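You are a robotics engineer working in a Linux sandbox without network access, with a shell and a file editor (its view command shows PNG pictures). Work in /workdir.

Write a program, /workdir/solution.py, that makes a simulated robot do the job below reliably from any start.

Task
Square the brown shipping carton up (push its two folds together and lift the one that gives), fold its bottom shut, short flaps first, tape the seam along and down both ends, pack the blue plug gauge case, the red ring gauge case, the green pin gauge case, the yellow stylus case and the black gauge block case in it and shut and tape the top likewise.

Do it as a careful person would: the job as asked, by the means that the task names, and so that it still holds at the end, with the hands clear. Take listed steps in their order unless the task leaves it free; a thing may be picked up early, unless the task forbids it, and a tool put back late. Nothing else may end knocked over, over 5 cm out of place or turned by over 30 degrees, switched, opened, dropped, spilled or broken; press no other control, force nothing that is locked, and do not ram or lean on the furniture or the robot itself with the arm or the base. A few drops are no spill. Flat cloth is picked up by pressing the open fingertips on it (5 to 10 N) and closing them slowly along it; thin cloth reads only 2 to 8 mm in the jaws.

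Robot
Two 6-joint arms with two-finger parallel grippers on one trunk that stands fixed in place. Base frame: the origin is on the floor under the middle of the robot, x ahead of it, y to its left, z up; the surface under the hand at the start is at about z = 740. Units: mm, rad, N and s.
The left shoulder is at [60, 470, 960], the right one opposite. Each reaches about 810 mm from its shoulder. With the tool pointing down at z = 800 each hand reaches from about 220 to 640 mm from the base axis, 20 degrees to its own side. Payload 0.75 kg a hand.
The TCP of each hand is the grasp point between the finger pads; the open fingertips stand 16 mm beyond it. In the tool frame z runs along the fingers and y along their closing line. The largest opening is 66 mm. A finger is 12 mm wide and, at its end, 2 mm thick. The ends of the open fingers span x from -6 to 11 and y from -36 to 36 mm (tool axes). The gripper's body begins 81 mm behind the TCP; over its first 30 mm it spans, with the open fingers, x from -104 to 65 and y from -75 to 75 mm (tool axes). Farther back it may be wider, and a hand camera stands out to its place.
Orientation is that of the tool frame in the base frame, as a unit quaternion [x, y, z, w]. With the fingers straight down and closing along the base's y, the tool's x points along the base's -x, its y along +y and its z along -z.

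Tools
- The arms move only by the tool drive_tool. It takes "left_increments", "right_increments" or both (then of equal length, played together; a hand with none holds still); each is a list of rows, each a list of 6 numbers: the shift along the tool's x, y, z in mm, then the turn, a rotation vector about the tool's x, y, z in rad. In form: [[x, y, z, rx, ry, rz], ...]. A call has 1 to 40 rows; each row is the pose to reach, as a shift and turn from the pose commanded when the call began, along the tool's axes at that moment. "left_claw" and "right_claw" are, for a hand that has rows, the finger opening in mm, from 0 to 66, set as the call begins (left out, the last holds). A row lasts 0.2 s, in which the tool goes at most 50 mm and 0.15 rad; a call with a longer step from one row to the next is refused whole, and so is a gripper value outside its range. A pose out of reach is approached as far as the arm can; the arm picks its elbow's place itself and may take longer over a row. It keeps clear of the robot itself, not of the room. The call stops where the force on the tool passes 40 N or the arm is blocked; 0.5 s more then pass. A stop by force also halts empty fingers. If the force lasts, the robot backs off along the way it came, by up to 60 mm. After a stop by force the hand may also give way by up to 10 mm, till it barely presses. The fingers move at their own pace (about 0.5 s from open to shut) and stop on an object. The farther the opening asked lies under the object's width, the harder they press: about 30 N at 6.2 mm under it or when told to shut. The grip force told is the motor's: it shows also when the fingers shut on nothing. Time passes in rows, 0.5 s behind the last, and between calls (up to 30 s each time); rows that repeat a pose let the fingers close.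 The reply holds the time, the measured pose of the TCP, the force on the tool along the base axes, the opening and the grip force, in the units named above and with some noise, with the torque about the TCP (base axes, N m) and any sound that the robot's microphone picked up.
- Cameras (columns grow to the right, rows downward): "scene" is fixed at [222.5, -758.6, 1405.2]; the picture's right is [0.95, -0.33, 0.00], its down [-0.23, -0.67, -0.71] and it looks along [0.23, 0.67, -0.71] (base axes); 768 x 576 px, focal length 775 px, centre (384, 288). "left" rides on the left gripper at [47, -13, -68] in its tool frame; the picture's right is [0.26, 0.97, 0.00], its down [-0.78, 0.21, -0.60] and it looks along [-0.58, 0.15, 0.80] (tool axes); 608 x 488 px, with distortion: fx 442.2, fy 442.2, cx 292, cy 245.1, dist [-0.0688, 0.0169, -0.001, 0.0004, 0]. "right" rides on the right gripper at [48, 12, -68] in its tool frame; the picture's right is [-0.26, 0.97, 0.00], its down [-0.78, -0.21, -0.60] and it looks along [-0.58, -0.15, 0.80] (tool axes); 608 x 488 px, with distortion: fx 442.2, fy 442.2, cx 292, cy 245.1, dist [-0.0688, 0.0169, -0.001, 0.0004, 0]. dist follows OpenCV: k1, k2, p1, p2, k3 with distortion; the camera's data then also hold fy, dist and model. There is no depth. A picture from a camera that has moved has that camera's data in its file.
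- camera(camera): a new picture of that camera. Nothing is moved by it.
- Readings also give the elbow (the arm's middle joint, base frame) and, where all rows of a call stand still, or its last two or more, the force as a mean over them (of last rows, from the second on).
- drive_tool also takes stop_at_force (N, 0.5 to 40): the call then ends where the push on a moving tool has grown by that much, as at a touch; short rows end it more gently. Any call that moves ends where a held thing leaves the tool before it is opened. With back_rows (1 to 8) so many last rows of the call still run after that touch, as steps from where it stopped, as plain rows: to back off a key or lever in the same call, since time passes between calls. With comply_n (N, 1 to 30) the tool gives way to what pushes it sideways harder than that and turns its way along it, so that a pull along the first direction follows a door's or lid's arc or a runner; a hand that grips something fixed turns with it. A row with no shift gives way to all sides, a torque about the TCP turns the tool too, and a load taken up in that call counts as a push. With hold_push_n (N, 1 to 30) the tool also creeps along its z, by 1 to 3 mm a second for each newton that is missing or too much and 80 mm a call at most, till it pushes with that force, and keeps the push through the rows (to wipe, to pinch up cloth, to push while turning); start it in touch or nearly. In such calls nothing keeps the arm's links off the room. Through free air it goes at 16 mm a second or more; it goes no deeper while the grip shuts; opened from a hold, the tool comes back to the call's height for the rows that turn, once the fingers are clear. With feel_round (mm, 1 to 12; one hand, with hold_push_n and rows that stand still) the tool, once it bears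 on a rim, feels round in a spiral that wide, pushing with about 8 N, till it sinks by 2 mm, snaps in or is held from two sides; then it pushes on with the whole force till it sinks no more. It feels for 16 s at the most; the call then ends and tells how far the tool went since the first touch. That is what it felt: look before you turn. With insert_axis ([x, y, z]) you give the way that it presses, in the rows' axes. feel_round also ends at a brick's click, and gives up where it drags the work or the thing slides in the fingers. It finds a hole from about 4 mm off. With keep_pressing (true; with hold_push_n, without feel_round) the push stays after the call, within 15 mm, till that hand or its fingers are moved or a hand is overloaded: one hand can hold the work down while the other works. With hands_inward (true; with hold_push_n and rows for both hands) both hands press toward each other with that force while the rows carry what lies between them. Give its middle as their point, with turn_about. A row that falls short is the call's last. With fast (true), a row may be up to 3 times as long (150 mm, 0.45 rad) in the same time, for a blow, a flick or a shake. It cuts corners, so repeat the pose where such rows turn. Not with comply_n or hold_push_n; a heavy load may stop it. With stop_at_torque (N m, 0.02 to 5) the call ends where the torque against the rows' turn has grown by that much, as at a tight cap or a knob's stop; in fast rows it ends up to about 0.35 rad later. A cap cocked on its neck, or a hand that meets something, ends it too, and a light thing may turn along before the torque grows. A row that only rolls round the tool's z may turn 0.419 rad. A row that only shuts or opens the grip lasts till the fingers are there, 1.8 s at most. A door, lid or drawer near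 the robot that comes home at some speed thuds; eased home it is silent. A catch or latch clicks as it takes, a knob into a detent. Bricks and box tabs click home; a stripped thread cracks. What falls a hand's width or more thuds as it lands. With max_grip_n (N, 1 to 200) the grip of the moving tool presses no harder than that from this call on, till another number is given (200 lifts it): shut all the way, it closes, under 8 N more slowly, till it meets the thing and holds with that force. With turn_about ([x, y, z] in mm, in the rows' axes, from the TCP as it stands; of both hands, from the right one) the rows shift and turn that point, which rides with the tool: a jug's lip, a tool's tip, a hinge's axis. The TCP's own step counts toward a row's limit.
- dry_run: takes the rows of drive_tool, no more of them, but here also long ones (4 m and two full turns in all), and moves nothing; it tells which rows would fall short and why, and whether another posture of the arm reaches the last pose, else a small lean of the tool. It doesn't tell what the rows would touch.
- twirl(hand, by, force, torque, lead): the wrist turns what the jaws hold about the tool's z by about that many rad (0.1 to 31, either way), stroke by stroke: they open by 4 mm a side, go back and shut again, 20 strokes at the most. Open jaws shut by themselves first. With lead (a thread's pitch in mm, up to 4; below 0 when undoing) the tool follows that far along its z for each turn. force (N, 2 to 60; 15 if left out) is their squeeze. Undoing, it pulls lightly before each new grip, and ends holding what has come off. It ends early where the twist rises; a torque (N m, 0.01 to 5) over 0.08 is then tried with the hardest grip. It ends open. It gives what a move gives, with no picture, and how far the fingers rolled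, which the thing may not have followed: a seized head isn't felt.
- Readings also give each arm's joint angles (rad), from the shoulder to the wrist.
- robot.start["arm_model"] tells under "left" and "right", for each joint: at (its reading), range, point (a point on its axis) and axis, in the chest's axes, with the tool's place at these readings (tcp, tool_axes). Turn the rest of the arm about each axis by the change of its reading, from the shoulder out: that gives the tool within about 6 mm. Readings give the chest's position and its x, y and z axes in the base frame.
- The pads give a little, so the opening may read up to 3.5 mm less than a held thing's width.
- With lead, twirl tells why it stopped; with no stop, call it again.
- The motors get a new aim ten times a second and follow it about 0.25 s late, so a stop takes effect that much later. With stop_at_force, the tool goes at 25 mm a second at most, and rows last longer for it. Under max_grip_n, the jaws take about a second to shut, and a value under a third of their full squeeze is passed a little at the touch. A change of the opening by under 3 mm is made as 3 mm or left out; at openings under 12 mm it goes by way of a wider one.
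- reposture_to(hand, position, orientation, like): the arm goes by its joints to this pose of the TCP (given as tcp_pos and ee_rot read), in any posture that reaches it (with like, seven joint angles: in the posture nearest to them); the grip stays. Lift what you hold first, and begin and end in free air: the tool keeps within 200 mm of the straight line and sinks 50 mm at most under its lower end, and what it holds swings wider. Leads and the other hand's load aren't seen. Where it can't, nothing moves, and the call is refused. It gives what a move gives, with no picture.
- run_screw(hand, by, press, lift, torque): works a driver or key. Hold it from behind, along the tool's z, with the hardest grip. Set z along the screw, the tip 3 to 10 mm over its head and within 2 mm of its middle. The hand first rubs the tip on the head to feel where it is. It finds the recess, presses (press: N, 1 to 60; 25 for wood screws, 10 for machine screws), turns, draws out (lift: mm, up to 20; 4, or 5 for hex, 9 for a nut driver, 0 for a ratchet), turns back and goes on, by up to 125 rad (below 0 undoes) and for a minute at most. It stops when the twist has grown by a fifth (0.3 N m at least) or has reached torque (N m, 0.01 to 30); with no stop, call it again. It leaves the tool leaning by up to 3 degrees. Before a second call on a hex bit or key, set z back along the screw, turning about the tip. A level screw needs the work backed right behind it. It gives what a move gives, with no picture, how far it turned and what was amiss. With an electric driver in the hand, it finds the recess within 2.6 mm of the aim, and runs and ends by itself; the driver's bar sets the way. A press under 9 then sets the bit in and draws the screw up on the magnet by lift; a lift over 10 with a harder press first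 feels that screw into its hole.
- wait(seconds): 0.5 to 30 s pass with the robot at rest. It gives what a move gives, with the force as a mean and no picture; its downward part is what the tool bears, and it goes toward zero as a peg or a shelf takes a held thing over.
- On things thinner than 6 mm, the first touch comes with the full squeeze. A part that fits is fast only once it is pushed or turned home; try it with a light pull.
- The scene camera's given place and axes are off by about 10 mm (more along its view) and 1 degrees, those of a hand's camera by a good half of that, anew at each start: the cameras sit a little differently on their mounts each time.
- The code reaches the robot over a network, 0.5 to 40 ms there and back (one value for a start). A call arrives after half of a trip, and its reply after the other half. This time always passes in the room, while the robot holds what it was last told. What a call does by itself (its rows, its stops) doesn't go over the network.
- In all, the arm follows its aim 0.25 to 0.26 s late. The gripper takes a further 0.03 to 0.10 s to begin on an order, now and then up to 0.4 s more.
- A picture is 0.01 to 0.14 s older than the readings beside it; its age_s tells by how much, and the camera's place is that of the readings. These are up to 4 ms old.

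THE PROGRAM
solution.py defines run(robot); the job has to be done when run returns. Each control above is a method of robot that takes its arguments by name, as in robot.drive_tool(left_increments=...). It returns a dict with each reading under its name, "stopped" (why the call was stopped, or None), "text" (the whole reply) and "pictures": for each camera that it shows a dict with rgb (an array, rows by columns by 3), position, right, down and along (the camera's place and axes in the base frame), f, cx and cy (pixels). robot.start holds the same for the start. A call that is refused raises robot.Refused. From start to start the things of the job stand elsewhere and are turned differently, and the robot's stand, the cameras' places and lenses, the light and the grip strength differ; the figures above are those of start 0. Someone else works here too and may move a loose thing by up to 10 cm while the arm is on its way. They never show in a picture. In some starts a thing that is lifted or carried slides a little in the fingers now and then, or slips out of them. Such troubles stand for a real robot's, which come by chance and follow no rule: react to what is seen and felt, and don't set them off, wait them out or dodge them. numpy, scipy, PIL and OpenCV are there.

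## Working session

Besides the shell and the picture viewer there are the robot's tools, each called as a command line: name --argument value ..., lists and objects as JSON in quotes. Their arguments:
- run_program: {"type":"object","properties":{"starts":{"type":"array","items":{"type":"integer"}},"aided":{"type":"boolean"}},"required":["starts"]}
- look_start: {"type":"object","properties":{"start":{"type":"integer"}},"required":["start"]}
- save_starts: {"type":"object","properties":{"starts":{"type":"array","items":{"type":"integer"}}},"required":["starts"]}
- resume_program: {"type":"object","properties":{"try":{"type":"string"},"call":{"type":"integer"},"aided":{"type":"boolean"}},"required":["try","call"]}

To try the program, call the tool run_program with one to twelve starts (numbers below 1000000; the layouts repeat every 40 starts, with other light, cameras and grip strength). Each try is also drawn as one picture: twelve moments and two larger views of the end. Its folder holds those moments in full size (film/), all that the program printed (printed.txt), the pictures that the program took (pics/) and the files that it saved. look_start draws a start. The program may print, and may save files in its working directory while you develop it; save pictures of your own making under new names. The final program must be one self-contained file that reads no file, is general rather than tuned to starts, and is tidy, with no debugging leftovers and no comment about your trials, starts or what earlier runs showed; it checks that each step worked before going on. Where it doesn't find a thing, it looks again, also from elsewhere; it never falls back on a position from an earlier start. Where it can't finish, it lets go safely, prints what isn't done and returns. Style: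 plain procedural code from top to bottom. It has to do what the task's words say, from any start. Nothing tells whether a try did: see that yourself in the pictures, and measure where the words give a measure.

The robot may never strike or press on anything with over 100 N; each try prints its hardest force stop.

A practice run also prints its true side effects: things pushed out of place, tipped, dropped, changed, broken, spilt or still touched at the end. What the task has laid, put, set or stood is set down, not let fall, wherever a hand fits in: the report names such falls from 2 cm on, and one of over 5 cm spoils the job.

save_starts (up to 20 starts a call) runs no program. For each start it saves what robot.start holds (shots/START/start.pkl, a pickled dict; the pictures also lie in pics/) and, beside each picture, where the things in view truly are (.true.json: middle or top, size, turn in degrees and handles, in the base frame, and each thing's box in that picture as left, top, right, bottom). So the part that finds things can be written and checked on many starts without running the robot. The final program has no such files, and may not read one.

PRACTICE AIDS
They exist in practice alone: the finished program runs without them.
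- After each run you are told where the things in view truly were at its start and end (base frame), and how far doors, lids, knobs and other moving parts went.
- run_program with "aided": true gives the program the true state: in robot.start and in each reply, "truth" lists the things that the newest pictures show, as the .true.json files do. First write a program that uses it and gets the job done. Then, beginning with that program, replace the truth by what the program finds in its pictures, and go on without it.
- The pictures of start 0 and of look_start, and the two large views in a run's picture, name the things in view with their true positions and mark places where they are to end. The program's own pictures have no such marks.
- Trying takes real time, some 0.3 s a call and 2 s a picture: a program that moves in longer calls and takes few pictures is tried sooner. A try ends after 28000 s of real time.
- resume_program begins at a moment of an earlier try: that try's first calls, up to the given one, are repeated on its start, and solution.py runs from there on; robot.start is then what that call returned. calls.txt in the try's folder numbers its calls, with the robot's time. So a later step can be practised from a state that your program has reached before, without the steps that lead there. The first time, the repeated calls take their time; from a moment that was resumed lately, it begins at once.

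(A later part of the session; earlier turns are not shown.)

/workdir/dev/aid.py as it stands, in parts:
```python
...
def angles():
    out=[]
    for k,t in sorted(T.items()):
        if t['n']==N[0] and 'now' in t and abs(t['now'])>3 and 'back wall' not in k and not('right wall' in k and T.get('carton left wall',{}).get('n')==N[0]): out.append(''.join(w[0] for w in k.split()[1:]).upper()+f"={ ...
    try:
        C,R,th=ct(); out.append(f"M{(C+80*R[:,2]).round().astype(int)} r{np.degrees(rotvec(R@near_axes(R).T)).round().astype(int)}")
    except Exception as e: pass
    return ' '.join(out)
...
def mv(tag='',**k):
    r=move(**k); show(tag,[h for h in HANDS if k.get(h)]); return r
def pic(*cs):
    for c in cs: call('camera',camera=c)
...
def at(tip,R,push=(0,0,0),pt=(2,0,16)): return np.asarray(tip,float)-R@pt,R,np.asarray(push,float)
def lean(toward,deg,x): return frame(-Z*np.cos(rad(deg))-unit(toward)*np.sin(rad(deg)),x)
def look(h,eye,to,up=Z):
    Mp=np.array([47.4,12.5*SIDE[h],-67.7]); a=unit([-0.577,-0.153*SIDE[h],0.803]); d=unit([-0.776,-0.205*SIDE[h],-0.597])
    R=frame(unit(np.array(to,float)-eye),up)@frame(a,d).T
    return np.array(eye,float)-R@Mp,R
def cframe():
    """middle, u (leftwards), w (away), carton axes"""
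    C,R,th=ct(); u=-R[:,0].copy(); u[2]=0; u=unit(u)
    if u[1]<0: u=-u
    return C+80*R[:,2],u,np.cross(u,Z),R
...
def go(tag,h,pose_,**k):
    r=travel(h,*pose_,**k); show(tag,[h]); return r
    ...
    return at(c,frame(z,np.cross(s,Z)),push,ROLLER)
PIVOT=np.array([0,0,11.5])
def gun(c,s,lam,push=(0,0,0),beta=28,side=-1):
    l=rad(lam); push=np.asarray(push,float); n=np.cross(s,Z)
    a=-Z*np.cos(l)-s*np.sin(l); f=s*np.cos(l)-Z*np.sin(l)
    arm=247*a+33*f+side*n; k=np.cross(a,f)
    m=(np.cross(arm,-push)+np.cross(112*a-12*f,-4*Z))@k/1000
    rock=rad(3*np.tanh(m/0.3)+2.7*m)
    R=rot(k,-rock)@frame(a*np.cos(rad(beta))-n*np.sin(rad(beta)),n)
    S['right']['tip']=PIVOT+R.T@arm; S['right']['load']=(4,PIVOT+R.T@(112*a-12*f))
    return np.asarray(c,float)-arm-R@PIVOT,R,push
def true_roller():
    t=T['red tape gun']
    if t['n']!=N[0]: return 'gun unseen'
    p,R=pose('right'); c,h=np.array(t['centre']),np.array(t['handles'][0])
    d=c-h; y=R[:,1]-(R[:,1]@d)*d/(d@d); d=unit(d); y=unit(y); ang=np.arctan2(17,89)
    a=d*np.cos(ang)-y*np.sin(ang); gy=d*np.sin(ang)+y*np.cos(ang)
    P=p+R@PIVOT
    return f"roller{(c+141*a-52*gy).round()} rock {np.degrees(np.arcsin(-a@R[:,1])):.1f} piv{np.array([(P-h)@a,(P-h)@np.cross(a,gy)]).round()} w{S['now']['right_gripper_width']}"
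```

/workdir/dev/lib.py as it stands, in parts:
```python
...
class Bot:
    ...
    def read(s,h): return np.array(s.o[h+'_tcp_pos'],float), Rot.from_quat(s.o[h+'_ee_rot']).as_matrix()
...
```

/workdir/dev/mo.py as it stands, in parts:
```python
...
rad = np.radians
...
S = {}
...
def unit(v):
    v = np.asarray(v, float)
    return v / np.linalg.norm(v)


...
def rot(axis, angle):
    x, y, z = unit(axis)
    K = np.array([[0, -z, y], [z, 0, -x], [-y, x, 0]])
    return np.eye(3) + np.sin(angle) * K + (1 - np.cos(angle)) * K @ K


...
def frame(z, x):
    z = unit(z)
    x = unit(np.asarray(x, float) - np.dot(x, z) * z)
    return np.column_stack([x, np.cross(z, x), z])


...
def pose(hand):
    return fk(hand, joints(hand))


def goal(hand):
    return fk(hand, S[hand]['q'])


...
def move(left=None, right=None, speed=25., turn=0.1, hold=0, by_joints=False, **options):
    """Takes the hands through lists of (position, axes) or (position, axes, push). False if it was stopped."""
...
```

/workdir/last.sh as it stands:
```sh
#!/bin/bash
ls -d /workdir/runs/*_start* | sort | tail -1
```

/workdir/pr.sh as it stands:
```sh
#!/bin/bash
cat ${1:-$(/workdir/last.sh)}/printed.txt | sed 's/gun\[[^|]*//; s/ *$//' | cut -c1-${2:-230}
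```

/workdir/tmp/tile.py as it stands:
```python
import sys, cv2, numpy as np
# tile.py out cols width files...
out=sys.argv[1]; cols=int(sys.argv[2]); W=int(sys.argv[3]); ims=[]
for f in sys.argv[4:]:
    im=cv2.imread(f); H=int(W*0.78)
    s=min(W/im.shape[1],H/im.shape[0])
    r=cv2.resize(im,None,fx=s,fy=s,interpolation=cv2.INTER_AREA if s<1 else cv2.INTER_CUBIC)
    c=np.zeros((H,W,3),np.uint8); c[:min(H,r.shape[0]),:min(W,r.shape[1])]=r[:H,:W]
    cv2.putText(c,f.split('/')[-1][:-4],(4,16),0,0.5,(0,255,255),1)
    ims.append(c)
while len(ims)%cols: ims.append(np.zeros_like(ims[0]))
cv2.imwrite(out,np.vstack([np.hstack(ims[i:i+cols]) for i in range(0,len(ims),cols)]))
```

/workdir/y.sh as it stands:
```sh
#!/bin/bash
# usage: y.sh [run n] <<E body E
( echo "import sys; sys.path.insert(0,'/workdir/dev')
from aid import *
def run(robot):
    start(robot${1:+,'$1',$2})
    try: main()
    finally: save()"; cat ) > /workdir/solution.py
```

```bash
cd /workdir; ./pr.sh | sed 's/BBF.*M\[/M[/'; ls $(./last.sh)/pics | tail -8
```

```text
#126  l[391 -97 995] e[ 0  0 -1] F[-7  7 -2]  | M[391 -97 871] r[ 0  0 -7]
#127  l[391 -94 926] e[ 0 -1  5] F[ 3 -4 17]  | M[391 -97 871] r[ 0  0 -7]
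#128  l[ 389 -180  927] e[-1 -2  7] F[-2 10 16]  | M[ 386 -153  871] r[ 0  0 -4]
#129  l[ 383 -181  976] e[ -7  -2 -14] F[-10  11 -10]  | M[ 386 -152  871] r[ 0  0 -4]
#131  r[ 332 -488  831] e[-2  0 -2] F[ 6  0 -1]  | M[ 381 -159  871] r[ 0  0 -2]
#132  r[ 332 -488  763] e[-2 -1  1] F[2 0 3]  | M[ 381 -159  871] r[ 0  0 -2]
#133  r[ 332 -488  762] e[-2 -1 -1] F[ 0 -1  6]  | M[ 381 -159  871] r[ 0  0 -2]
#134  r[ 404 -489  940] e[-1 -1 -2] F[-4  1 -5]  | M[ 381 -159  871] r[ 0  0 -2]
#135  r[ 405 -487 1042] e[-1  1 -2] F[ 1  1 -7]  | M[ 381 -159  871] r[ 0  0 -2]
#136  r[ 370 -372  983] e[ 0 -1 -3] F[ 0 -1 -7]  | M[ 381 -159  871] r[ 0  0 -2]
roller[ 461. -379.  999.] rock 0.7 piv[-13.   2.] w21.9
#138  l[391 -79 995] e[ 0 -2  0] F[ 6 -8  1]  | M[ 381 -159  871] r[ 0  0 -2]
#139  l[391 -74 926] e[ 0 -1  5] F[ 3 -1 19]  | M[ 382 -159  871] r[ 0  0 -2]
#141  r[ 380 -178  963] e[-1  1 -1] F[-4 -3 -9]  | M[ 382 -159  871] r[ 0  0 -2]
     want [ 381. -179.  963.] roller[ 465. -182.  976.] rock 1.2 piv[-13.   2.] w21.9
#142  r[ 380 -181  930] e[-1 -3 -5] F[-4 -3 -6]  | M[ 382 -159  871] r[ 0  0 -2]
     want [ 381. -179.  935.] roller[ 462. -202.  939.] rock 1.4 piv[-14.   1.] w21.9
#143  r[ 377 -252  929] e[-2 -5 -7] F[1 2 2]  | M[ 382 -159  871] r[ 0  0 -2]
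     want [ 379. -247.  935.] roller[ 480. -279.  935.] rock -2.2 piv[-14.   2.] w21.9
#144  r[ 374 -289  923] e[ -4  -8 -12] F[ 0  1 -2]  | M[ 382 -159  871] r[ 0  0 -2]
     want [ 378. -281.  935.] roller[ 462. -325.  910.] rock 2.9 piv[-15.   3.] w21.9
#145  r[ 373 -293  923] e[-5 -3 -9] F[ 0  2 -2]  | M[ 382 -159  871] r[ 0  0 -2]
     want [ 378. -290.  932.] roller[ 459. -322.  914.] rock 3.2 piv[-15.   3.] w21.9
#146  r[ 373 -292  921] e[-5  2 -3] F[ 0  1 -3]  | M[ 382 -159  871] r[ 0  0 -2]
     want [ 378. -293.  923.] roller[ 461. -306.  926.] rock 3.7 piv[-15.   2.] w22.1
#147  r[ 374 -288  913] e[-4  1 -1] F[ 1 -1 -3]  | M[ 382 -159  871] r[ 0  0 -2]
     want [ 378. -289.  913.] roller[ 462. -304.  916.] rock 3.7 piv[-15.   2.] w22.1
#148  r[ 372 -286  901] e[-6  4 -2] F[ 0  0 -2]  | M[ 382 -159  871] r[ 0  0 -2]
     want [ 378. -289.  903.] roller[ 458. -301.  906.] rock 3.8 piv[-15.   2.] w22.1
#149  r[ 371 -284  893] e[-6  5  0] F[-1  0  0]  | M[ 382 -159  871] r[ 0  0 -2]
     want [ 378. -289.  893.] roller[ 457. -300.  895.] rock 5.1 piv[-15.   2.] w22.4
#150  r[ 371 -283  885] e[-7  7  1] F[ 0  0 -2]  | M[ 382 -159  871] r[ 0  0 -2]
     want [ 378. -289.  883.] roller[ 459. -302.  882.] rock 6.7 piv[-16.   3.] w22.7
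#151  r[ 370 -283  875] e[-8  6  1] F[ 0  0 -2]  | M[ 382 -159  871] r[ 0  0 -2]
     want [ 378. -289.  873.] roller[ 458. -301.  875.] rock 5.8 piv[-15.   3.] w22.7
#153  r[ 374 -282  876] e[-4  8  2] F[ 0 -2 -7]  | M[ 382 -159  871] r[ 0  0 -2]
     want [ 378. -289.  873.] roller[ 460. -301.  877.] rock 7.4 piv[-16.   2.] w23.0
#154  r[ 376 -285  873] e[-2  4  0] F[ 0 -6 -6]  | M[ 382 -159  871] r[ 0  0 -2]
     want [ 378. -289.  873.] roller[ 462. -303.  879.] rock 7.2 piv[-16.   2.] w23.0
#155  r[ 378 -290  874] e[0 0 0] F[ 1 -6 -6]  | M[ 383 -159  871] r[ 0  0 -2]
     want [ 378. -289.  873.] roller[ 464. -308.  881.] rock 7.6 piv[-16.   2.] w23.0
#156  r[ 375 -337  873] e[-1  0 -1] F[-2  1 -7]  | M[ 383 -159  871] r[ 0  0 -2]
     want [ 376. -337.  873.] roller[ 419. -339.  872.] rock 2.6 piv[-17.   1.] w22.1
#157  r[ 372 -427  942] e[-1  0 -2] F[-4 -1 -9]  | M[ 383 -159  871] r[ 0  0 -2]
     want [ 373. -427.  943.] roller[ 417. -433.  942.] rock 2.7 piv[-16.   2.] w21.9

182_scene.json
182_scene.png
185_scene.json
185_scene.png
197_scene.json
197_scene.png
203_scene.json
203_scene.png
```

```bash
cd /workdir
python3 - <<'E'
s=open('dev/aid.py').read()
s=s[:s.index('PIVOT=')]+'''PIVOT=np.array([0,0,11.5])
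def gun(c,s,lam,push=(0,0,0)):
    beta,length,side=S.get('gun',(28,247,0))
    l=rad(lam); push=np.asarray(push,float); n=np.cross(s,Z)
    a=-Z*np.cos(l)-s*np.sin(l); f=s*np.cos(l)-Z*np.sin(l)
    arm=length*a+33*f+side*n; k=np.cross(a,f)
    m=(np.cross(arm,-push)+np.cross(112*a-12*f,-4*Z))@k/1000
    rock=rad(3*np.tanh(m/0.3)+2.7*m)
    R=rot(k,-rock)@frame(a*np.cos(rad(beta))-n*np.sin(rad(beta)),n)
    S['right']['tip']=PIVOT+R.T@arm; S['right']['load']=(4,PIVOT+R.T@(112*a-12*f))
    return np.asarray(c,float)-arm-R@PIVOT,R,push
def gun_truth():
    t=T['red tape gun']
    p,R=pose('right'); c,h=np.array(t['centre']),np.array(t['handles'][0])
    d=c-h; y=R[:,1]-(R[:,1]@d)*d/(d@d); d=unit(d); y=unit(y); ang=np.arctan2(17,89)
    a=d*np.cos(ang)-y*np.sin(ang); gy=d*np.sin(ang)+y*np.cos(ang)
    r=c+141*a-52*gy; P=p+R@PIVOT; n=np.cross(gy,a); al=R.T@a
    return r,np.degrees(np.arcsin(-al[1])),(np.degrees(np.arctan2(al[0],al[2])),(r-P)@a,(r-P)@n)
def true_roller():
    if T['red tape gun']['n']!=N[0]: return 'gun unseen'
    r,rock,g=gun_truth()
    return f"roller{r.round()} rock {rock:.1f} {np.round(g)} w{S['now']['right_gripper_width']}"
def want():
    p,R=goal('right'); return (p+R@S['right']['tip']).round()
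def step(*way,**k):
    move(right=list(way),**dict(dict(speed=6,turn=0.05),**k)); print(f'#{N[0]} want',want(),'F',np.round(S['now']['right_ft_force']),true_roller(),'|',angles()[-32:])
'''
open('dev/aid.py','w').write(s)
E
./y.sh 037_start38 135 <<'E'
def main():
    pic('scene'); print(true_roller())
    M,u,w,_=cframe(); top=M+Z*54; s=-u
    S['gun']=(44,247,0); step(gun(top+Z*60+s*260,s,0),speed=15,hold=3)
    S['gun']=(28,247,0); step(gun(top+Z*60+s*260,s,0),speed=15)
    S['gun']=gun_truth()[2]; step(gun(top+Z*60+s*260,s,0),speed=15)
    RL=lean(u,45,-u)
    go('','left',at(top+u*75+Z*70,RL),left_claw=66)
    mv(left=[at(top+u*75+Z*40,RL),at(top+u*75,RL,-12*Z,(8,0,16))],speed=8,hold=2)
    pic('scene')
    M,u,w,_=cframe(); s=-u; top=M+Z*52.3; E=top+s*118.5; print(E)
    step(gun(top+Z*50+s*130,s,25),gun(top+Z*40+s*20,s,25),speed=15)
    step(gun(top+Z*12+s*20,s,25),gun(top+Z*12+s*20,s,25,-5*Z),hold=2)
    step(gun(E+Z*12-s*30,s,52,-5*Z+2*s))
    for a in (0,45,90):
        n=Z*np.cos(rad(a))+s*np.sin(rad(a)); t=s*np.cos(rad(a))-Z*np.sin(rad(a))
        step(gun(E+n*12+s*4,s,58,-3*n+2*t),speed=4)
    for d,f in ((10,2),(20,3),(30,4),(40,5),(50,5)):
        step(gun(E+s*12-Z*d,s,58,-f*s-2*Z))
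    pic('scene')
    for lam in (45,35,28):
        step(gun(E+s*12-Z*50,s,lam,-4*s),speed=15)
    step(gun(E+s*60-Z*50,s,25))
    step(gun(E+s*100+Z*120,s,0),gun(E+s*60+Z*120+w*130,s,0),speed=15)
    pic('scene')
E
```

```text
(no output)
```

resume_program --try "037_start38" --call 135 --aided true

```text
start 38: the program crashed; ended at 572 s after 23 calls; force stops 0; side effects: rp carton back bottom is still touched; rp carton front bottom is still touched; rp gun is still touched; picture: runs/038_start38/film.png
truly, at the start (base frame, mm): brown shipping carton middle [410.0, -100.0, 742.0], turned -90.0 degrees; blue plug gauge case middle [492.0, 206.0, 758.0], turned -90.0 degrees; brown shipping carton inside top [365.0, -100.0, 823.0], turned -90.0 degrees; red ring gauge case middle [512.0, 120.0, 759.0], turned -90.0 degrees; green pin gauge case middle [350.0, 120.0, 760.0], turned -90.0 degrees; yellow stylus case middle [365.0, 206.0, 757.0], turned -90.0 degrees; black gauge block case middle [430.0, 120.0, 758.0], turned -90.0 degrees; grey outgoing tray middle [430.0, 160.0, 748.0], turned -90.0 degrees; brown shipping carton left bottom flap middle [323.0, -65.0, 748.0], turned to 0.0 degrees (shut 90.0, open 0.0); brown shipping carton front bottom flap middle [319.0, -100.0, 742.0], turned to 0.0 degrees (shut 90.0, open 0.0); brown shipping carton left wall middle [410.0, -65.0, 748.0], turned to 2.0 degrees (shut 90.0, open 0.0); brown shipping carton back bottom flap middle [319.0, -260.0, 751.0], turned to 0.0 degrees (shut 90.0, open 0.0); brown shipping carton back wall middle [410.0, -260.0, 751.0], turned to 178.0 degrees (shut 90.0, open 0.0); brown shipping carton right bottom flap middle [323.0, -295.0, 745.0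], turned to -0.0 degrees (shut 90.0, open 0.0); brown shipping carton left top flap middle [497.0, -65.0, 748.0], turned to 0.0 degrees (shut 90.0, open 0.0); brown shipping carton front top flap middle [501.0, -100.0, 742.0], turned to 0.0 degrees (shut 90.0, open 0.0)
truly, at the end (base frame, mm): brown shipping carton middle [300.0, -156.0, 871.0], turned -92.0 degrees; blue plug gauge case middle [492.0, 206.0, 758.0], turned -90.0 degrees; brown shipping carton inside top [382.0, -159.0, 916.0], turned -92.0 degrees; red ring gauge case middle [512.0, 120.0, 759.0], turned -90.0 degrees; green pin gauge case middle [350.0, 120.0, 760.0], turned -90.0 degrees; yellow stylus case middle [365.0, 206.0, 757.0], turned -90.0 degrees; black gauge block case middle [430.0, 120.0, 758.0], turned -90.0 degrees; brown shipping carton left bottom flap middle [385.0, -81.0, 908.0], turned to 104.3 degrees (shut 90.0, open 0.0); brown shipping carton left wall middle [386.0, -42.0, 871.0], turned to 90.0 degrees (shut 90.0, open 0.0); brown shipping carton back bottom flap middle [423.0, -160.0, 921.0], turned to 91.1 degrees (shut 90.0, open 0.0); brown shipping carton front bottom flap middle [341.0, -157.0, 921.0], turned to 91.2 degrees (shut 90.0, open 0.0); brown shipping carton back wall middle [464.0, -161.0, 871.0], turned to 90.0 degrees (shut 90.0, open 0.0); red tape gun middle [375.0, -356.0, 1018.0], turned 86.0 degrees; brown shipping carton right bottom flap middle [379.0, -236.0, 908.0], turned to 105.0 degrees (shut 90.0, open 0.0); brown shipping carton back top flap middle [463.0, -161.0, 780.0], turned to 1.4 degrees (shut 90.0, open 0.0); brown shipping carton front top flap middle [300.0, -156.0, 780.0], turned to 0.0 degrees (shut 90.0, open 0.0)
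truly, parts that move: brown shipping carton left bottom flap turns from 90 (shut) to 0 (open) degrees: 0 at the start, 0 to 104.3 on the way, 104.3 at the end; brown shipping carton front bottom flap turns from 90 (shut) to 0 (open) degrees: 0 at the start, 0 to 91.2 on the way, 91.2 at the end; brown shipping carton left wall turns from 90 (shut) to 0 (open) degrees: 2 at the start, 2 to 90 on the way, 90 at the end; brown shipping carton back bottom flap turns from 90 (shut) to 0 (open) degrees: 0 at the start, 0 to 91.1 on the way, 91.1 at the end; brown shipping carton back wall turns from 90 (shut) to 0 (open) degrees: 178 at the start, 89.9 to 178 on the way, 90 at the end; brown shipping carton right bottom flap turns from 90 (shut) to 0 (open) degrees: -0 at the start, -0 to 105 on the way, 105 at the end; brown shipping carton left top flap turns from 90 (shut) to 0 (open) degrees: 0 at the start, 0 to 0.4 on the way, 0.4 at the end; brown shipping carton front top flap turns from 90 (shut) to 0 (open) degrees: 0 at the start, 0 to 1.9 on the way, 0 at the end
                                                                                                                                                                                                                                                                                                                                                                                                                                                                                                                                                                                                                                                                                                                                                                                                                                                                                                                                                                                                                                                                                                                                                                                                                                                                                                                                                                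                                                                                                                                                                             
Traceback (most recent call last):
  File "solution.py", line 5, in run
    try: main()
         ~~~~^^
  File "solution.py", line 30, in main
    step(gun(E+s*100+Z*120,s,0),gun(E+s*60+Z*120+w*130,s,0),speed=15)
    ~~~~^^^^^^^^^^^^^^^^^^^^^^^^^^^^^^^^^^^^^^^^^^^^^^^^^^^^^^^^^^^^^
  File "/workdir/dev/aid.py", line 108, in step
    move(right=list(way),**dict(dict(speed=6,turn=0.05),**k)); print(f'#{N[0]} want',want(),'F',np.round(S['now']['right_ft_force']),true_roller(),'|',angles()[-32:])
    ~~~~^^^^^^^^^^^^^^^^^^^^^^^^^^^^^^^^^^^^^^^^^^^^^^^^^^^^^
  File "/workdir/dev/mo.py", line 183, in move
    raise Trouble(f'the {h} arm cannot go there {Q.min(0).round(2)} {Q.max(0).round(2)}')
mo.Trouble: the right arm cannot go there [-0.1 -0.4  0.2 -0.2  1.3 -0. ] [0.5 0.5 1.9 0.5 2.2 0.4]
```

```bash
cd /workdir; ./pr.sh | sed 's/BBF.*M\[/M[/'; ls $(./last.sh)/pics | tail -8
```

```text
roller[ 481. -522.  812.] rock 0.5 [ -8. 246.   2.] w21.6
#137 want [ 372. -418.  985.] F [ 2.  0. -7.] roller[ 460. -422.  996.] rock 0.8 [ 23. 249.   1.] w21.9 | 05 M[ 381 -159  871] r[ 0  0 -2]
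#138 want [ 372. -418.  985.] F [ -4.  -1. -11.] roller[ 394. -420.  984.] rock 0.8 [ 23. 248.   1.] w21.6 | 05 M[ 381 -159  871] r[ 0  0 -2]
#139 want [ 372. -418.  985.] F [ -5.  -2. -10.] roller[ 371. -417.  984.] rock 0.5 [ 23. 249.   0.] w21.6 | 05 M[ 381 -159  871] r[ 0  0 -2]
#140  l[385 -84 993] e[ 1 -1 -2] F[ 6 -8  1]  | M[ 381 -159  871] r[ 0  0 -2]
#141  l[382 -81 926] e[-1 -2  5] F[ 1 -2 18]  | M[ 381 -159  871] r[ 0  0 -2]
[ 377.  -277.3  923.4]
#143 want [ 380. -179.  963.] F [-4. -3. -9.] roller[ 379. -175.  964.] rock 1.2 [ 23. 249.   1.] w21.9 | 90 M[ 382 -159  871] r[ 0  0 -2]
   >> 144 heard rip
#144 want [ 380. -179.  935.] F [-4. -2. -2.] roller[ 380. -182.  934.] rock 0.1 [ 23. 249.   1.] w21.9 | 90 M[ 382 -159  871] r[ 0  0 -2]
   >> 145 heard rip, rip, rip
#145 want [ 378. -247.  935.] F [1. 1. 3.] roller[ 379. -248.  933.] rock -5.3 [ 22. 249.   2.] w22.7 | 90 M[ 382 -159  871] r[ 0  0 -2]
   >> 146 heard rip
#146 want [ 377. -281.  935.] F [-0.  1. -2.] roller[ 377. -325.  888.] rock 7.8 [ 22. 250.   2.] w23.0 | 90 M[ 382 -159  871] r[ 0  0 -2]
#147 want [ 377. -290.  932.] F [ 1. -0. -2.] roller[ 376. -321.  893.] rock 7.3 [ 22. 251.   2.] w23.0 | 90 M[ 382 -159  871] r[ 0  0 -2]
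#148 want [ 376. -293.  923.] F [ 0. -0. -2.] roller[ 376. -299.  908.] rock 7.1 [ 22. 251.   1.] w23.0 | 90 M[ 382 -159  871] r[ 0  0 -2]
#149 want [ 377. -289.  913.] F [ 2. -3. -2.] roller[ 377. -299.  895.] rock 7.6 [ 22. 251.   1.] w23.0 | 90 M[ 382 -159  871] r[ 0  0 -2]
#150 want [ 377. -289.  903.] F [ 1. -0. -1.] roller[ 376. -296.  887.] rock 7.6 [ 21. 251.   2.] w23.0 | 90 M[ 382 -159  871] r[ 0  0 -2]
#151 want [ 377. -289.  893.] F [ 0. -1. -1.] roller[ 376. -292.  881.] rock 7.3 [ 21. 251.   1.] w23.0 | 90 M[ 382 -159  871] r[ 0  0 -2]
#152 want [ 377. -289.  883.] F [-0. -4.  0.] roller[ 377. -293.  873.] rock 7.5 [ 22. 251.   1.] w23.0 | 90 M[ 382 -159  871] r[ 0  0 -2]
#153 want [ 377. -289.  873.] F [ 0. -3.  1.] roller[ 377. -293.  863.] rock 7.5 [ 22. 251.   1.] w23.0 | 90 M[ 382 -159  871] r[ 0  0 -2]
#155 want [ 377. -289.  873.] F [-0. -5. -8.] roller[ 377. -292.  865.] rock 7.5 [ 22. 251.   1.] w23.2 | 90 M[ 382 -158  871] r[ 0  0 -2]
   >> 156 heard snap
#156 want [ 377. -289.  873.] F [ 1. -6. -6.] roller[ 378. -295.  868.] rock 7.4 [ 22. 251.   2.] w23.2 | 90 M[ 382 -158  871] r[ 0  0 -2]
#157 want [ 377. -289.  873.] F [-1. -9. -2.] roller[ 380. -299.  872.] rock 7.6 [ 23. 250.   2.] w23.5 | 90 M[ 382 -159  871] r[ 0  0 -2]
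#158 want [ 375. -337.  873.] F [-5.  2. -8.] roller[ 377. -356.  868.] rock 7.5 [ 22. 250.   1.] w23.0 | 90 M[ 382 -159  871] r[ 0  0 -2]

Traceback (most recent call last):
  File "solution.py", line 5, in run
    try: main()
         ~~~~^^
  File "solution.py", line 30, in main
    step(gun(E+s*100+Z*120,s,0),gun(E+s*60+Z*120+w*130,s,0),speed=15)
    ~~~~^^^^^^^^^^^^^^^^^^^^^^^^^^^^^^^^^^^^^^^^^^^^^^^^^^^^^^^^^^^^^
  File "/workdir/dev/aid.py", line 108, in step
    move(right=list(way),**dict(dict(speed=6,turn=0.05),**k)); print(f'#{N[0]} want',want(),'F',np.round(S['now']['right_ft_force']),true_roller(),'|',angles()[-32:])
    ~~~~^^^^^^^^^^^^^^^^^^^^^^^^^^^^^^^^^^^^^^^^^^^^^^^^^^^^^
  File "/workdir/dev/mo.py", line 183, in move
    raise Trouble(f'the {h} arm cannot go there {Q.min(0).round(2)} {Q.max(0).round(2)}')
mo.Trouble: the right arm cannot go there [-0.1 -0.4  0.2 -0.2  1.3 -0. ] [0.5 0.5 1.9 0.5 2.2 0.4]
183_scene.json
183_scene.png
189_scene.json
189_scene.png
201_scene.json
201_scene.png
```

```bash
cd /workdir; ls runs/038_start38/film; python3 -c "
from PIL import Image
im=Image.open('runs/038_start38/film.png'); print(im.size)"
```

```text
00_503s.png
01_503s.png
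02_531s.png
03_531s.png
04_531s.png
05_531s.png
06_542s.png
07_542s.png
08_566s.png
09_566s.png
10_572s.png
11_572s.png
(1280, 1000)
```

View /workdir/runs/038_start38/film.png

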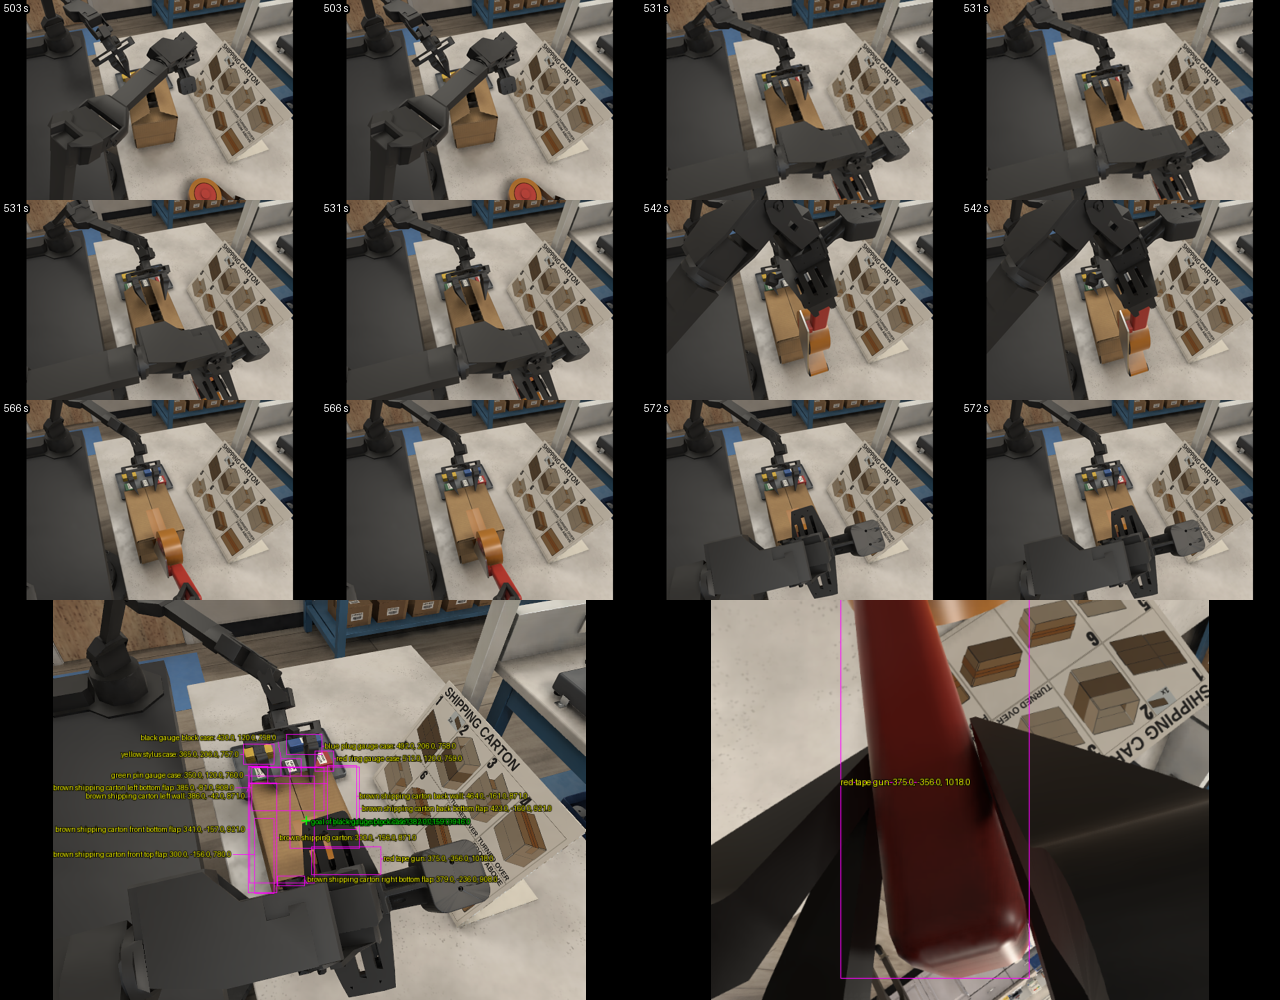

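```bash
cd /workdir; ./y.sh 038_start38 158 <<'E'
def main():
    pic('scene')
    M,u,w,_=cframe(); s=-u; top=M+Z*52.3; E=top+s*118.5
    step(gun(E+s*100,s,50),gun(E+s*130+w*70-Z*50,s,70),speed=15)
    pic('scene','right')
E
```

```text
(no output)
```

resume_program --try "038_start38" --call 158 --aided true

```text
start 38: the program ran to its end; ended at 577 s after 4 calls; force stops 0; side effects: rp carton back bottom is still touched; rp carton front bottom is still touched; rp gun is still touched; picture: runs/039_start38/film.png
truly, at the start (base frame, mm): brown shipping carton middle [410.0, -100.0, 742.0], turned -90.0 degrees; blue plug gauge case middle [492.0, 206.0, 758.0], turned -90.0 degrees; brown shipping carton inside top [365.0, -100.0, 823.0], turned -90.0 degrees; red ring gauge case middle [512.0, 120.0, 759.0], turned -90.0 degrees; green pin gauge case middle [350.0, 120.0, 760.0], turned -90.0 degrees; yellow stylus case middle [365.0, 206.0, 757.0], turned -90.0 degrees; black gauge block case middle [430.0, 120.0, 758.0], turned -90.0 degrees; grey outgoing tray middle [430.0, 160.0, 748.0], turned -90.0 degrees; brown shipping carton left bottom flap middle [323.0, -65.0, 748.0], turned to 0.0 degrees (shut 90.0, open 0.0); brown shipping carton front bottom flap middle [319.0, -100.0, 742.0], turned to 0.0 degrees (shut 90.0, open 0.0); brown shipping carton left wall middle [410.0, -65.0, 748.0], turned to 2.0 degrees (shut 90.0, open 0.0); brown shipping carton back bottom flap middle [319.0, -260.0, 751.0], turned to 0.0 degrees (shut 90.0, open 0.0); brown shipping carton back wall middle [410.0, -260.0, 751.0], turned to 178.0 degrees (shut 90.0, open 0.0); brown shipping carton right bottom flap middle [323.0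, -295.0, 745.0], turned to -0.0 degrees (shut 90.0, open 0.0); brown shipping carton left top flap middle [497.0, -65.0, 748.0], turned to 0.0 degrees (shut 90.0, open 0.0); brown shipping carton front top flap middle [501.0, -100.0, 742.0], turned to 0.0 degrees (shut 90.0, open 0.0)
truly, at the end (base frame, mm): brown shipping carton middle [300.0, -156.0, 871.0], turned -92.0 degrees; blue plug gauge case middle [492.0, 206.0, 758.0], turned -90.0 degrees; brown shipping carton inside top [382.0, -159.0, 916.0], turned -92.0 degrees; red ring gauge case middle [512.0, 120.0, 759.0], turned -90.0 degrees; green pin gauge case middle [350.0, 120.0, 760.0], turned -90.0 degrees; yellow stylus case middle [365.0, 206.0, 757.0], turned -90.0 degrees; black gauge block case middle [430.0, 120.0, 758.0], turned -90.0 degrees; brown shipping carton left bottom flap middle [385.0, -81.0, 908.0], turned to 104.3 degrees (shut 90.0, open 0.0); brown shipping carton left wall middle [386.0, -42.0, 871.0], turned to 90.0 degrees (shut 90.0, open 0.0); brown shipping carton back bottom flap middle [423.0, -160.0, 921.0], turned to 91.1 degrees (shut 90.0, open 0.0); brown shipping carton front bottom flap middle [341.0, -157.0, 921.0], turned to 91.2 degrees (shut 90.0, open 0.0); brown shipping carton back wall middle [464.0, -161.0, 871.0], turned to 90.0 degrees (shut 90.0, open 0.0); red tape gun middle [439.0, -523.0, 961.0], turned 88.0 degrees; brown shipping carton right bottom flap middle [379.0, -236.0, 908.0], turned to 105.0 degrees (shut 90.0, open 0.0); brown shipping carton front top flap middle [300.0, -156.0, 780.0], turned to 0.0 degrees (shut 90.0, open 0.0); brown shipping carton right wall middle [378.0, -275.0, 871.0], turned to 90.0 degrees (shut 90.0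, open 0.0)
truly, parts that move: brown shipping carton left bottom flap turns from 90 (shut) to 0 (open) degrees: 0 at the start, 0 to 104.3 on the way, 104.3 at the end; brown shipping carton front bottom flap turns from 90 (shut) to 0 (open) degrees: 0 at the start, 0 to 91.2 on the way, 91.2 at the end; brown shipping carton left wall turns from 90 (shut) to 0 (open) degrees: 2 at the start, 2 to 90 on the way, 90 at the end; brown shipping carton back bottom flap turns from 90 (shut) to 0 (open) degrees: 0 at the start, 0 to 91.1 on the way, 91.1 at the end; brown shipping carton back wall turns from 90 (shut) to 0 (open) degrees: 178 at the start, 89.9 to 178 on the way, 90 at the end; brown shipping carton right bottom flap turns from 90 (shut) to 0 (open) degrees: -0 at the start, -0 to 105 on the way, 105 at the end; brown shipping carton left top flap turns from 90 (shut) to 0 (open) degrees: 0 at the start, 0 to 0.4 on the way, 0.4 at the end; brown shipping carton front top flap turns from 90 (shut) to 0 (open) degrees: 0 at the start, 0 to 0.7 on the way, 0 at the end
#160 want [ 444. -409.  873.] F [-4.  6. -4.] roller[ 442. -415.  857.] rock 7.3 [ 23. 250.   2.] w22.7 | 05 M[ 382 -159  871] r[ 0  0 -2]
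```

```bash
cd /workdir; ./pr.sh | sed 's/BBF.*M\[/M[/'; cp $(ls $(./last.sh)/pics/*scene.png | tail -1) tmp/a.png
```

```text
#160 want [ 444. -409.  873.] F [-4.  6. -4.] roller[ 442. -415.  857.] rock 7.3 [ 23. 250.   2.] w22.7 | 05 M[ 382 -159  871] r[ 0  0 -2]
```

View /workdir/tmp/a.png

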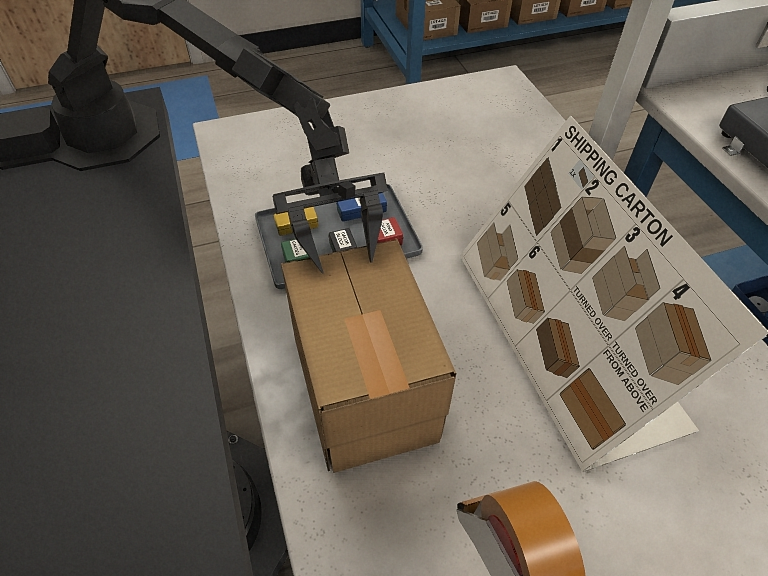

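```bash
cd /workdir; python3 - <<'E'
s=open('dev/aid.py').read()
s=s.replace("rock=rad(3*np.tanh(m/0.3)+2.7*m)","rock=rad(S.get('slop',3)*np.tanh(m/0.2)+S.get('give',2.7)*m)")
open('dev/aid.py','w').write(s)
E
./y.sh 038_start38 148 <<'E'
def main():
    pic('scene'); S['slop']=7; S['give']=0.5
    M,u,w,_=cframe(); s=-u; top=M+Z*52.3; E=top+s*118.5
    for d,f in ((14,0),(14,2),(14,4),(14,6),(25,6),(35,6),(35,8),(45,8),(55,8)):
        step(gun(E+s*13-Z*d,s,60,-f*s-1*Z))
    pic('scene')
    for lam in (45,35,28):
        step(gun(E+s*12-Z*50,s,lam,-4*s),speed=15)
    step(gun(E+s*60-Z*50,s,25))
    step(gun(E+s*100,s,50),gun(E+s*130+w*70-Z*50,s,70),speed=15)
    pic('scene')
E
```

```text
(no output)
```

resume_program --try "038_start38" --call 148 --aided true

```text
start 38: the program ran to its end; ended at 580 s after 17 calls; force stops 0; side effects: rp carton back bottom is still touched; rp carton front bottom is still touched; rp gun is still touched; picture: runs/040_start38/film.png
truly, at the start (base frame, mm): brown shipping carton middle [410.0, -100.0, 742.0], turned -90.0 degrees; blue plug gauge case middle [492.0, 206.0, 758.0], turned -90.0 degrees; brown shipping carton inside top [365.0, -100.0, 823.0], turned -90.0 degrees; red ring gauge case middle [512.0, 120.0, 759.0], turned -90.0 degrees; green pin gauge case middle [350.0, 120.0, 760.0], turned -90.0 degrees; yellow stylus case middle [365.0, 206.0, 757.0], turned -90.0 degrees; black gauge block case middle [430.0, 120.0, 758.0], turned -90.0 degrees; grey outgoing tray middle [430.0, 160.0, 748.0], turned -90.0 degrees; brown shipping carton left bottom flap middle [323.0, -65.0, 748.0], turned to 0.0 degrees (shut 90.0, open 0.0); brown shipping carton front bottom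 flap middle [319.0, -100.0, 742.0], turned to 0.0 degrees (shut 90.0, open 0.0); brown shipping carton left wall middle [410.0, -65.0, 748.0], turned to 2.0 degrees (shut 90.0, open 0.0); brown shipping carton back bottom flap middle [319.0, -260.0, 751.0], turned to 0.0 degrees (shut 90.0, open 0.0); brown shipping carton back wall middle [410.0, -260.0, 751.0], turned to 178.0 degrees (shut 90.0, open 0.0); brown shipping carton right bottom flap middle [323.0, -295.0, 745.0], turned to -0.0 degrees (shut 90.0, open 0.0); brown shipping carton left top flap middle [497.0, -65.0, 748.0], turned to 0.0 degrees (shut 90.0, open 0.0); brown shipping carton front top flap middle [501.0, -100.0, 742.0], turned to 0.0 degrees (shut 90.0, open 0.0)
truly, at the end (base frame, mm): brown shipping carton middle [300.0, -150.0, 871.0], turned -93.0 degrees; blue plug gauge case middle [492.0, 206.0, 758.0], turned -90.0 degrees; brown shipping carton inside top [381.0, -154.0, 916.0], turned -93.0 degrees; red ring gauge case middle [512.0, 120.0, 759.0], turned -90.0 degrees; green pin gauge case middle [350.0, 120.0, 760.0], turned -90.0 degrees; yellow stylus case middle [365.0, 206.0, 757.0], turned -90.0 degrees; black gauge block case middle [430.0, 120.0, 758.0], turned -90.0 degrees; brown shipping carton left bottom flap middle [385.0, -76.0, 908.0], turned to 104.3 degrees (shut 90.0, open 0.0); brown shipping carton back bottom flap middle [422.0, -155.0, 921.0], turned to 91.1 degrees (shut 90.0, open 0.0); brown shipping carton front bottom flap middle [340.0, -152.0, 921.0], turned to 91.2 degrees (shut 90.0, open 0.0); brown shipping carton back wall middle [463.0, -157.0, 871.0], turned to 90.0 degrees (shut 90.0, open 0.0); red tape gun middle [438.0, -522.0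, 967.0], turned 88.0 degrees; brown shipping carton right bottom flap middle [378.0, -231.0, 908.0], turned to 105.0 degrees (shut 90.0, open 0.0); brown shipping carton back top flap middle [462.0, -157.0, 780.0], turned to 1.4 degrees (shut 90.0, open 0.0); brown shipping carton front top flap middle [300.0, -150.0, 780.0], turned to -0.0 degrees (shut 90.0, open 0.0); brown shipping carton right wall middle [376.0, -270.0, 871.0], turned to 90.0 degrees (shut 90.0, open 0.0)
truly, parts that move: brown shipping carton left bottom flap turns from 90 (shut) to 0 (open) degrees: 0 at the start, 0 to 104.3 on the way, 104.3 at the end; brown shipping carton front bottom flap turns from 90 (shut) to 0 (open) degrees: 0 at the start, 0 to 91.2 on the way, 91.2 at the end; brown shipping carton left wall turns from 90 (shut) to 0 (open) degrees: 2 at the start, 2 to 90 on the way, 90 at the end; brown shipping carton back bottom flap turns from 90 (shut) to 0 (open) degrees: 0 at the start, 0 to 91.1 on the way, 91.1 at the end; brown shipping carton back wall turns from 90 (shut) to 0 (open) degrees: 178 at the start, 89.9 to 178 on the way, 90 at the end; brown shipping carton right bottom flap turns from 90 (shut) to 0 (open) degrees: -0 at the start, -0 to 105 on the way, 105 at the end; brown shipping carton left top flap turns from 90 (shut) to 0 (open) degrees: 0 at the start, 0 to 0.4 on the way, 0.4 at the end; brown shipping carton front top flap turns from 90 (shut) to 0 (open) degrees: 0 at the start, -0.1 to 0.7 on the way, -0 at the end
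p
#157 want [ 377. -290.  878.] F [ -1. -10.   1.] roller[ 375. -289.  877.] rock 8.1 [ 23. 251.   2.] w23.5 | 90 M[ 381 -156  871] r[ 0  0 -2]
#158 want [ 377. -290.  868.] F [ 0. -9.  2.] roller[ 376. -289.  867.] rock 8.1 [ 23. 251.   1.] w23.5 | 90 M[ 381 -156  871] r[ 0  0 -2]
#160 want [ 377. -289.  873.] F [-0. -4. -8.] roller[ 377. -287.  869.] rock 7.8 [ 22. 251.   1.] w23.5 | 05 M[ 381 -154  871] r[ 0  0 -3]
   >> 161 heard snap
#161 want [ 377. -289.  873.] F [-0. -6. -5.] roller[ 378. -292.  870.] rock 8.2 [ 22. 251.   2.] w23.5 | 05 M[ 381 -154  871] r[ 0  0 -3]
#162 want [ 377. -289.  873.] F [ 1. -8. -4.] roller[ 379. -294.  871.] rock 8.1 [ 23. 251.   1.] w23.5 | 05 M[ 381 -154  871] r[ 0  0 -3]
#163 want [ 376. -337.  873.] F [-4.  2. -7.] roller[ 378. -340.  870.] rock 7.0 [ 22. 250.   2.] w23.0 | 05 M[ 381 -154  871] r[ 0  0 -3]
#164 want [ 444. -409.  873.] F [-4.  5. -3.] roller[ 443. -408.  869.] rock 7.2 [ 22. 251.   2.] w23.0 | 05 M[ 381 -154  871] r[ 0  0 -3]
```

```bash
cd /workdir; ./pr.sh | sed 's/BBF.*M\[/M[/'; python3 tmp/tile.py tmp/a.png 2 600 $(ls $(./last.sh)/pics/*scene.png | tail -2)
```

```text
#150 want [ 377. -290.  909.] F [ 0. -1. -2.] roller[ 375. -294.  898.] rock 7.7 [ 22. 251.   1.] w23.0 | 90 M[ 382 -159  871] r[ 0  0 -2]
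#151 want [ 377. -290.  909.] F [ 0. -1. -3.] roller[ 376. -292.  900.] rock 7.5 [ 22. 251.   2.] w23.0 | 90 M[ 382 -159  871] r[ 0  0 -2]
   >> 152 heard rip
#152 want [ 377. -290.  909.] F [ 0. -4. -3.] roller[ 376. -292.  900.] rock 7.9 [ 23. 251.   1.] w23.2 | 90 M[ 382 -159  871] r[ 0  0 -2]
#153 want [ 377. -290.  909.] F [-0. -4. -2.] roller[ 375. -292.  900.] rock 8.4 [ 22. 251.   2.] w23.5 | 90 M[ 382 -159  871] r[ 0  0 -2]
#154 want [ 377. -290.  898.] F [-2. -9.  2.] roller[ 376. -292.  895.] rock 8.2 [ 23. 251.   2.] w23.5 | 90 M[ 381 -158  871] r[ 0  0 -2]
#155 want [ 377. -290.  888.] F [-1. -8.  2.] roller[ 377. -292.  885.] rock 8.3 [ 23. 250.   1.] w23.5 | 90 M[ 381 -159  871] r[ 0  0 -2]
#156 want [ 377. -290.  888.] F [-0. -9.  0.] roller[ 376. -291.  884.] rock 8.3 [ 23. 251.   2.] w23.5 | 90 M[ 381 -158  871] r[ 0  0 -2]
   >> 157 heard rip
#157 want [ 377. -290.  878.] F [ -1. -10.   1.] roller[ 375. -289.  877.] rock 8.1 [ 23. 251.   2.] w23.5 | 90 M[ 381 -156  871] r[ 0  0 -2]
#158 want [ 377. -290.  868.] F [ 0. -9.  2.] roller[ 376. -289.  867.] rock 8.1 [ 23. 251.   1.] w23.5 | 90 M[ 381 -156  871] r[ 0  0 -2]
#160 want [ 377. -289.  873.] F [-0. -4. -8.] roller[ 377. -287.  869.] rock 7.8 [ 22. 251.   1.] w23.5 | 05 M[ 381 -154  871] r[ 0  0 -3]
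   >> 161 heard snap
#161 want [ 377. -289.  873.] F [-0. -6. -5.] roller[ 378. -292.  870.] rock 8.2 [ 22. 251.   2.] w23.5 | 05 M[ 381 -154  871] r[ 0  0 -3]
#162 want [ 377. -289.  873.] F [ 1. -8. -4.] roller[ 379. -294.  871.] rock 8.1 [ 23. 251.   1.] w23.5 | 05 M[ 381 -154  871] r[ 0  0 -3]
#163 want [ 376. -337.  873.] F [-4.  2. -7.] roller[ 378. -340.  870.] rock 7.0 [ 22. 250.   2.] w23.0 | 05 M[ 381 -154  871] r[ 0  0 -3]
#164 want [ 444. -409.  873.] F [-4.  5. -3.] roller[ 443. -408.  869.] rock 7.2 [ 22. 251.   2.] w23.0 | 05 M[ 381 -154  871] r[ 0  0 -3]
```

View /workdir/tmp/a.png

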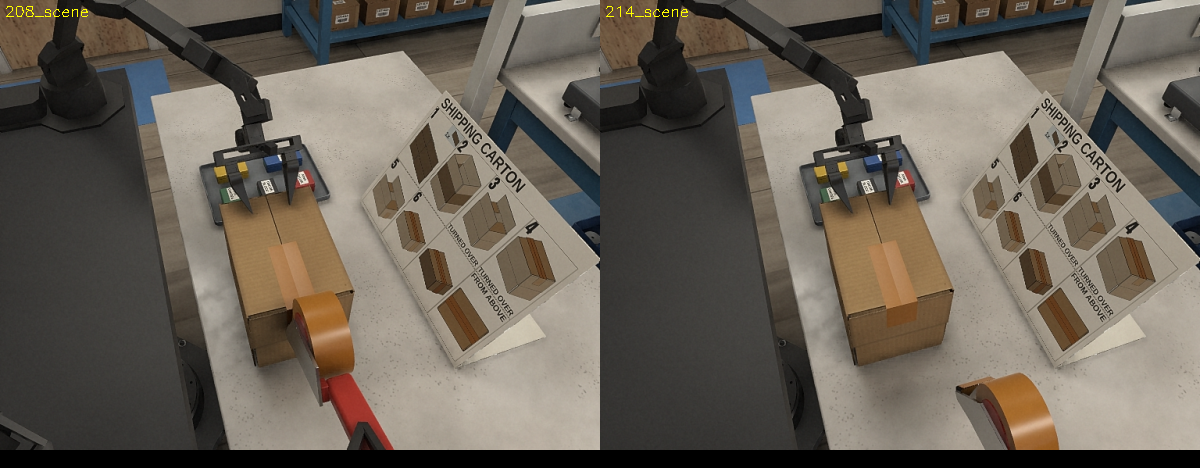

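```bash
cd /workdir
tail -3 runs/040_start38/calls.txt | cut -c1-100
./y.sh 040_start38 165 <<'E'
def main():
    pic('scene'); S['slop']=6.5; S['give']=0.8
    M,u,w,_=cframe(); s=-u; top=M+Z*52.3
    p,R=goal('left')
    mv(left=[(p+s*50,R,-12*Z+7*s),(p+s*50,R,-12*Z)],speed=6,hold=2)
    mv(left=[(p+s*50+Z*30,R)],speed=8,left_claw=66)
    pic('scene')
    M,u,w,_=cframe(); s=-u; top=M+Z*52.3; E=top+s*118.5; B=top-s*118.5
    o=unit(u-w); RL=lean(o,43,-o); P=top+u*70-w*60
    mv(left=[at(P+Z*30,RL)],left_claw=0)
    mv(left=[at(P,RL),at(P,RL,-16*Z)],speed=6,hold=2)
    step(gun(E+s*100+Z*40,s,40),gun(top+Z*40,s,30),gun(B-s*35+Z*35,s,25),gun(B-s*35-Z*10,s,12),gun(B-s*30-Z*45,s,7),speed=15)
    pic('scene')
    print(B)
    step(gun(B-s*13-Z*45,s,6,-1*-s))
    for f in (2,4,6):
        step(gun(B-s*13-Z*45,s,6,f*s),hold=1)
    pic('scene')
    step(gun(B-s*13-Z*25,s,6,6*s+2*Z))
    step(gun(B-s*13-Z*5,s,8,6*s+2*Z))
    step(gun(B-s*12+Z*6,s,12,3*s+2*Z))
    step(gun(B-s*5+Z*13,s,15,2*s+1*Z))
    step(gun(B+s*5+Z*12,s,18,2*s-3*Z))
    step(gun(B+s*25+Z*12,s,25,2*s-6*Z))
    step(gun(top+Z*12,s,40,2*s-6*Z),speed=10)
    pic('scene')
    step(gun(E+Z*12-s*15,s,58,-6*Z+2*s),speed=10)
    for a in (0,45,90):
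        n=Z*np.cos(rad(a))+s*np.sin(rad(a)); t=s*np.cos(rad(a))-Z*np.sin(rad(a))
        step(gun(E+n*13,s,60,-4*n+2*t),speed=4)
    for d,f in ((12,5),(25,6),(50,6)):
        step(gun(E+s*13-Z*d,s,60,-f*s-1*Z))
    for lam in (45,33):
        step(gun(E+s*13-Z*50,s,lam,-4*s),speed=15)
    step(gun(E+s*60-Z*50,s,30))
    step(gun(E+s*100,s,50),gun(E+s*130+w*70-Z*50,s,70),speed=15)
    p,R=goal('left'); mv(left=[(p+Z*40,R)],speed=10,left_claw=66)
    go('','left',look('left',B+u*170+Z*130-w*40,B,Z))
    pic('scene','left')
E
```

```text
163 575.4 s drive_tool
164 580.2 s drive_tool
165 580.2 s camera
```

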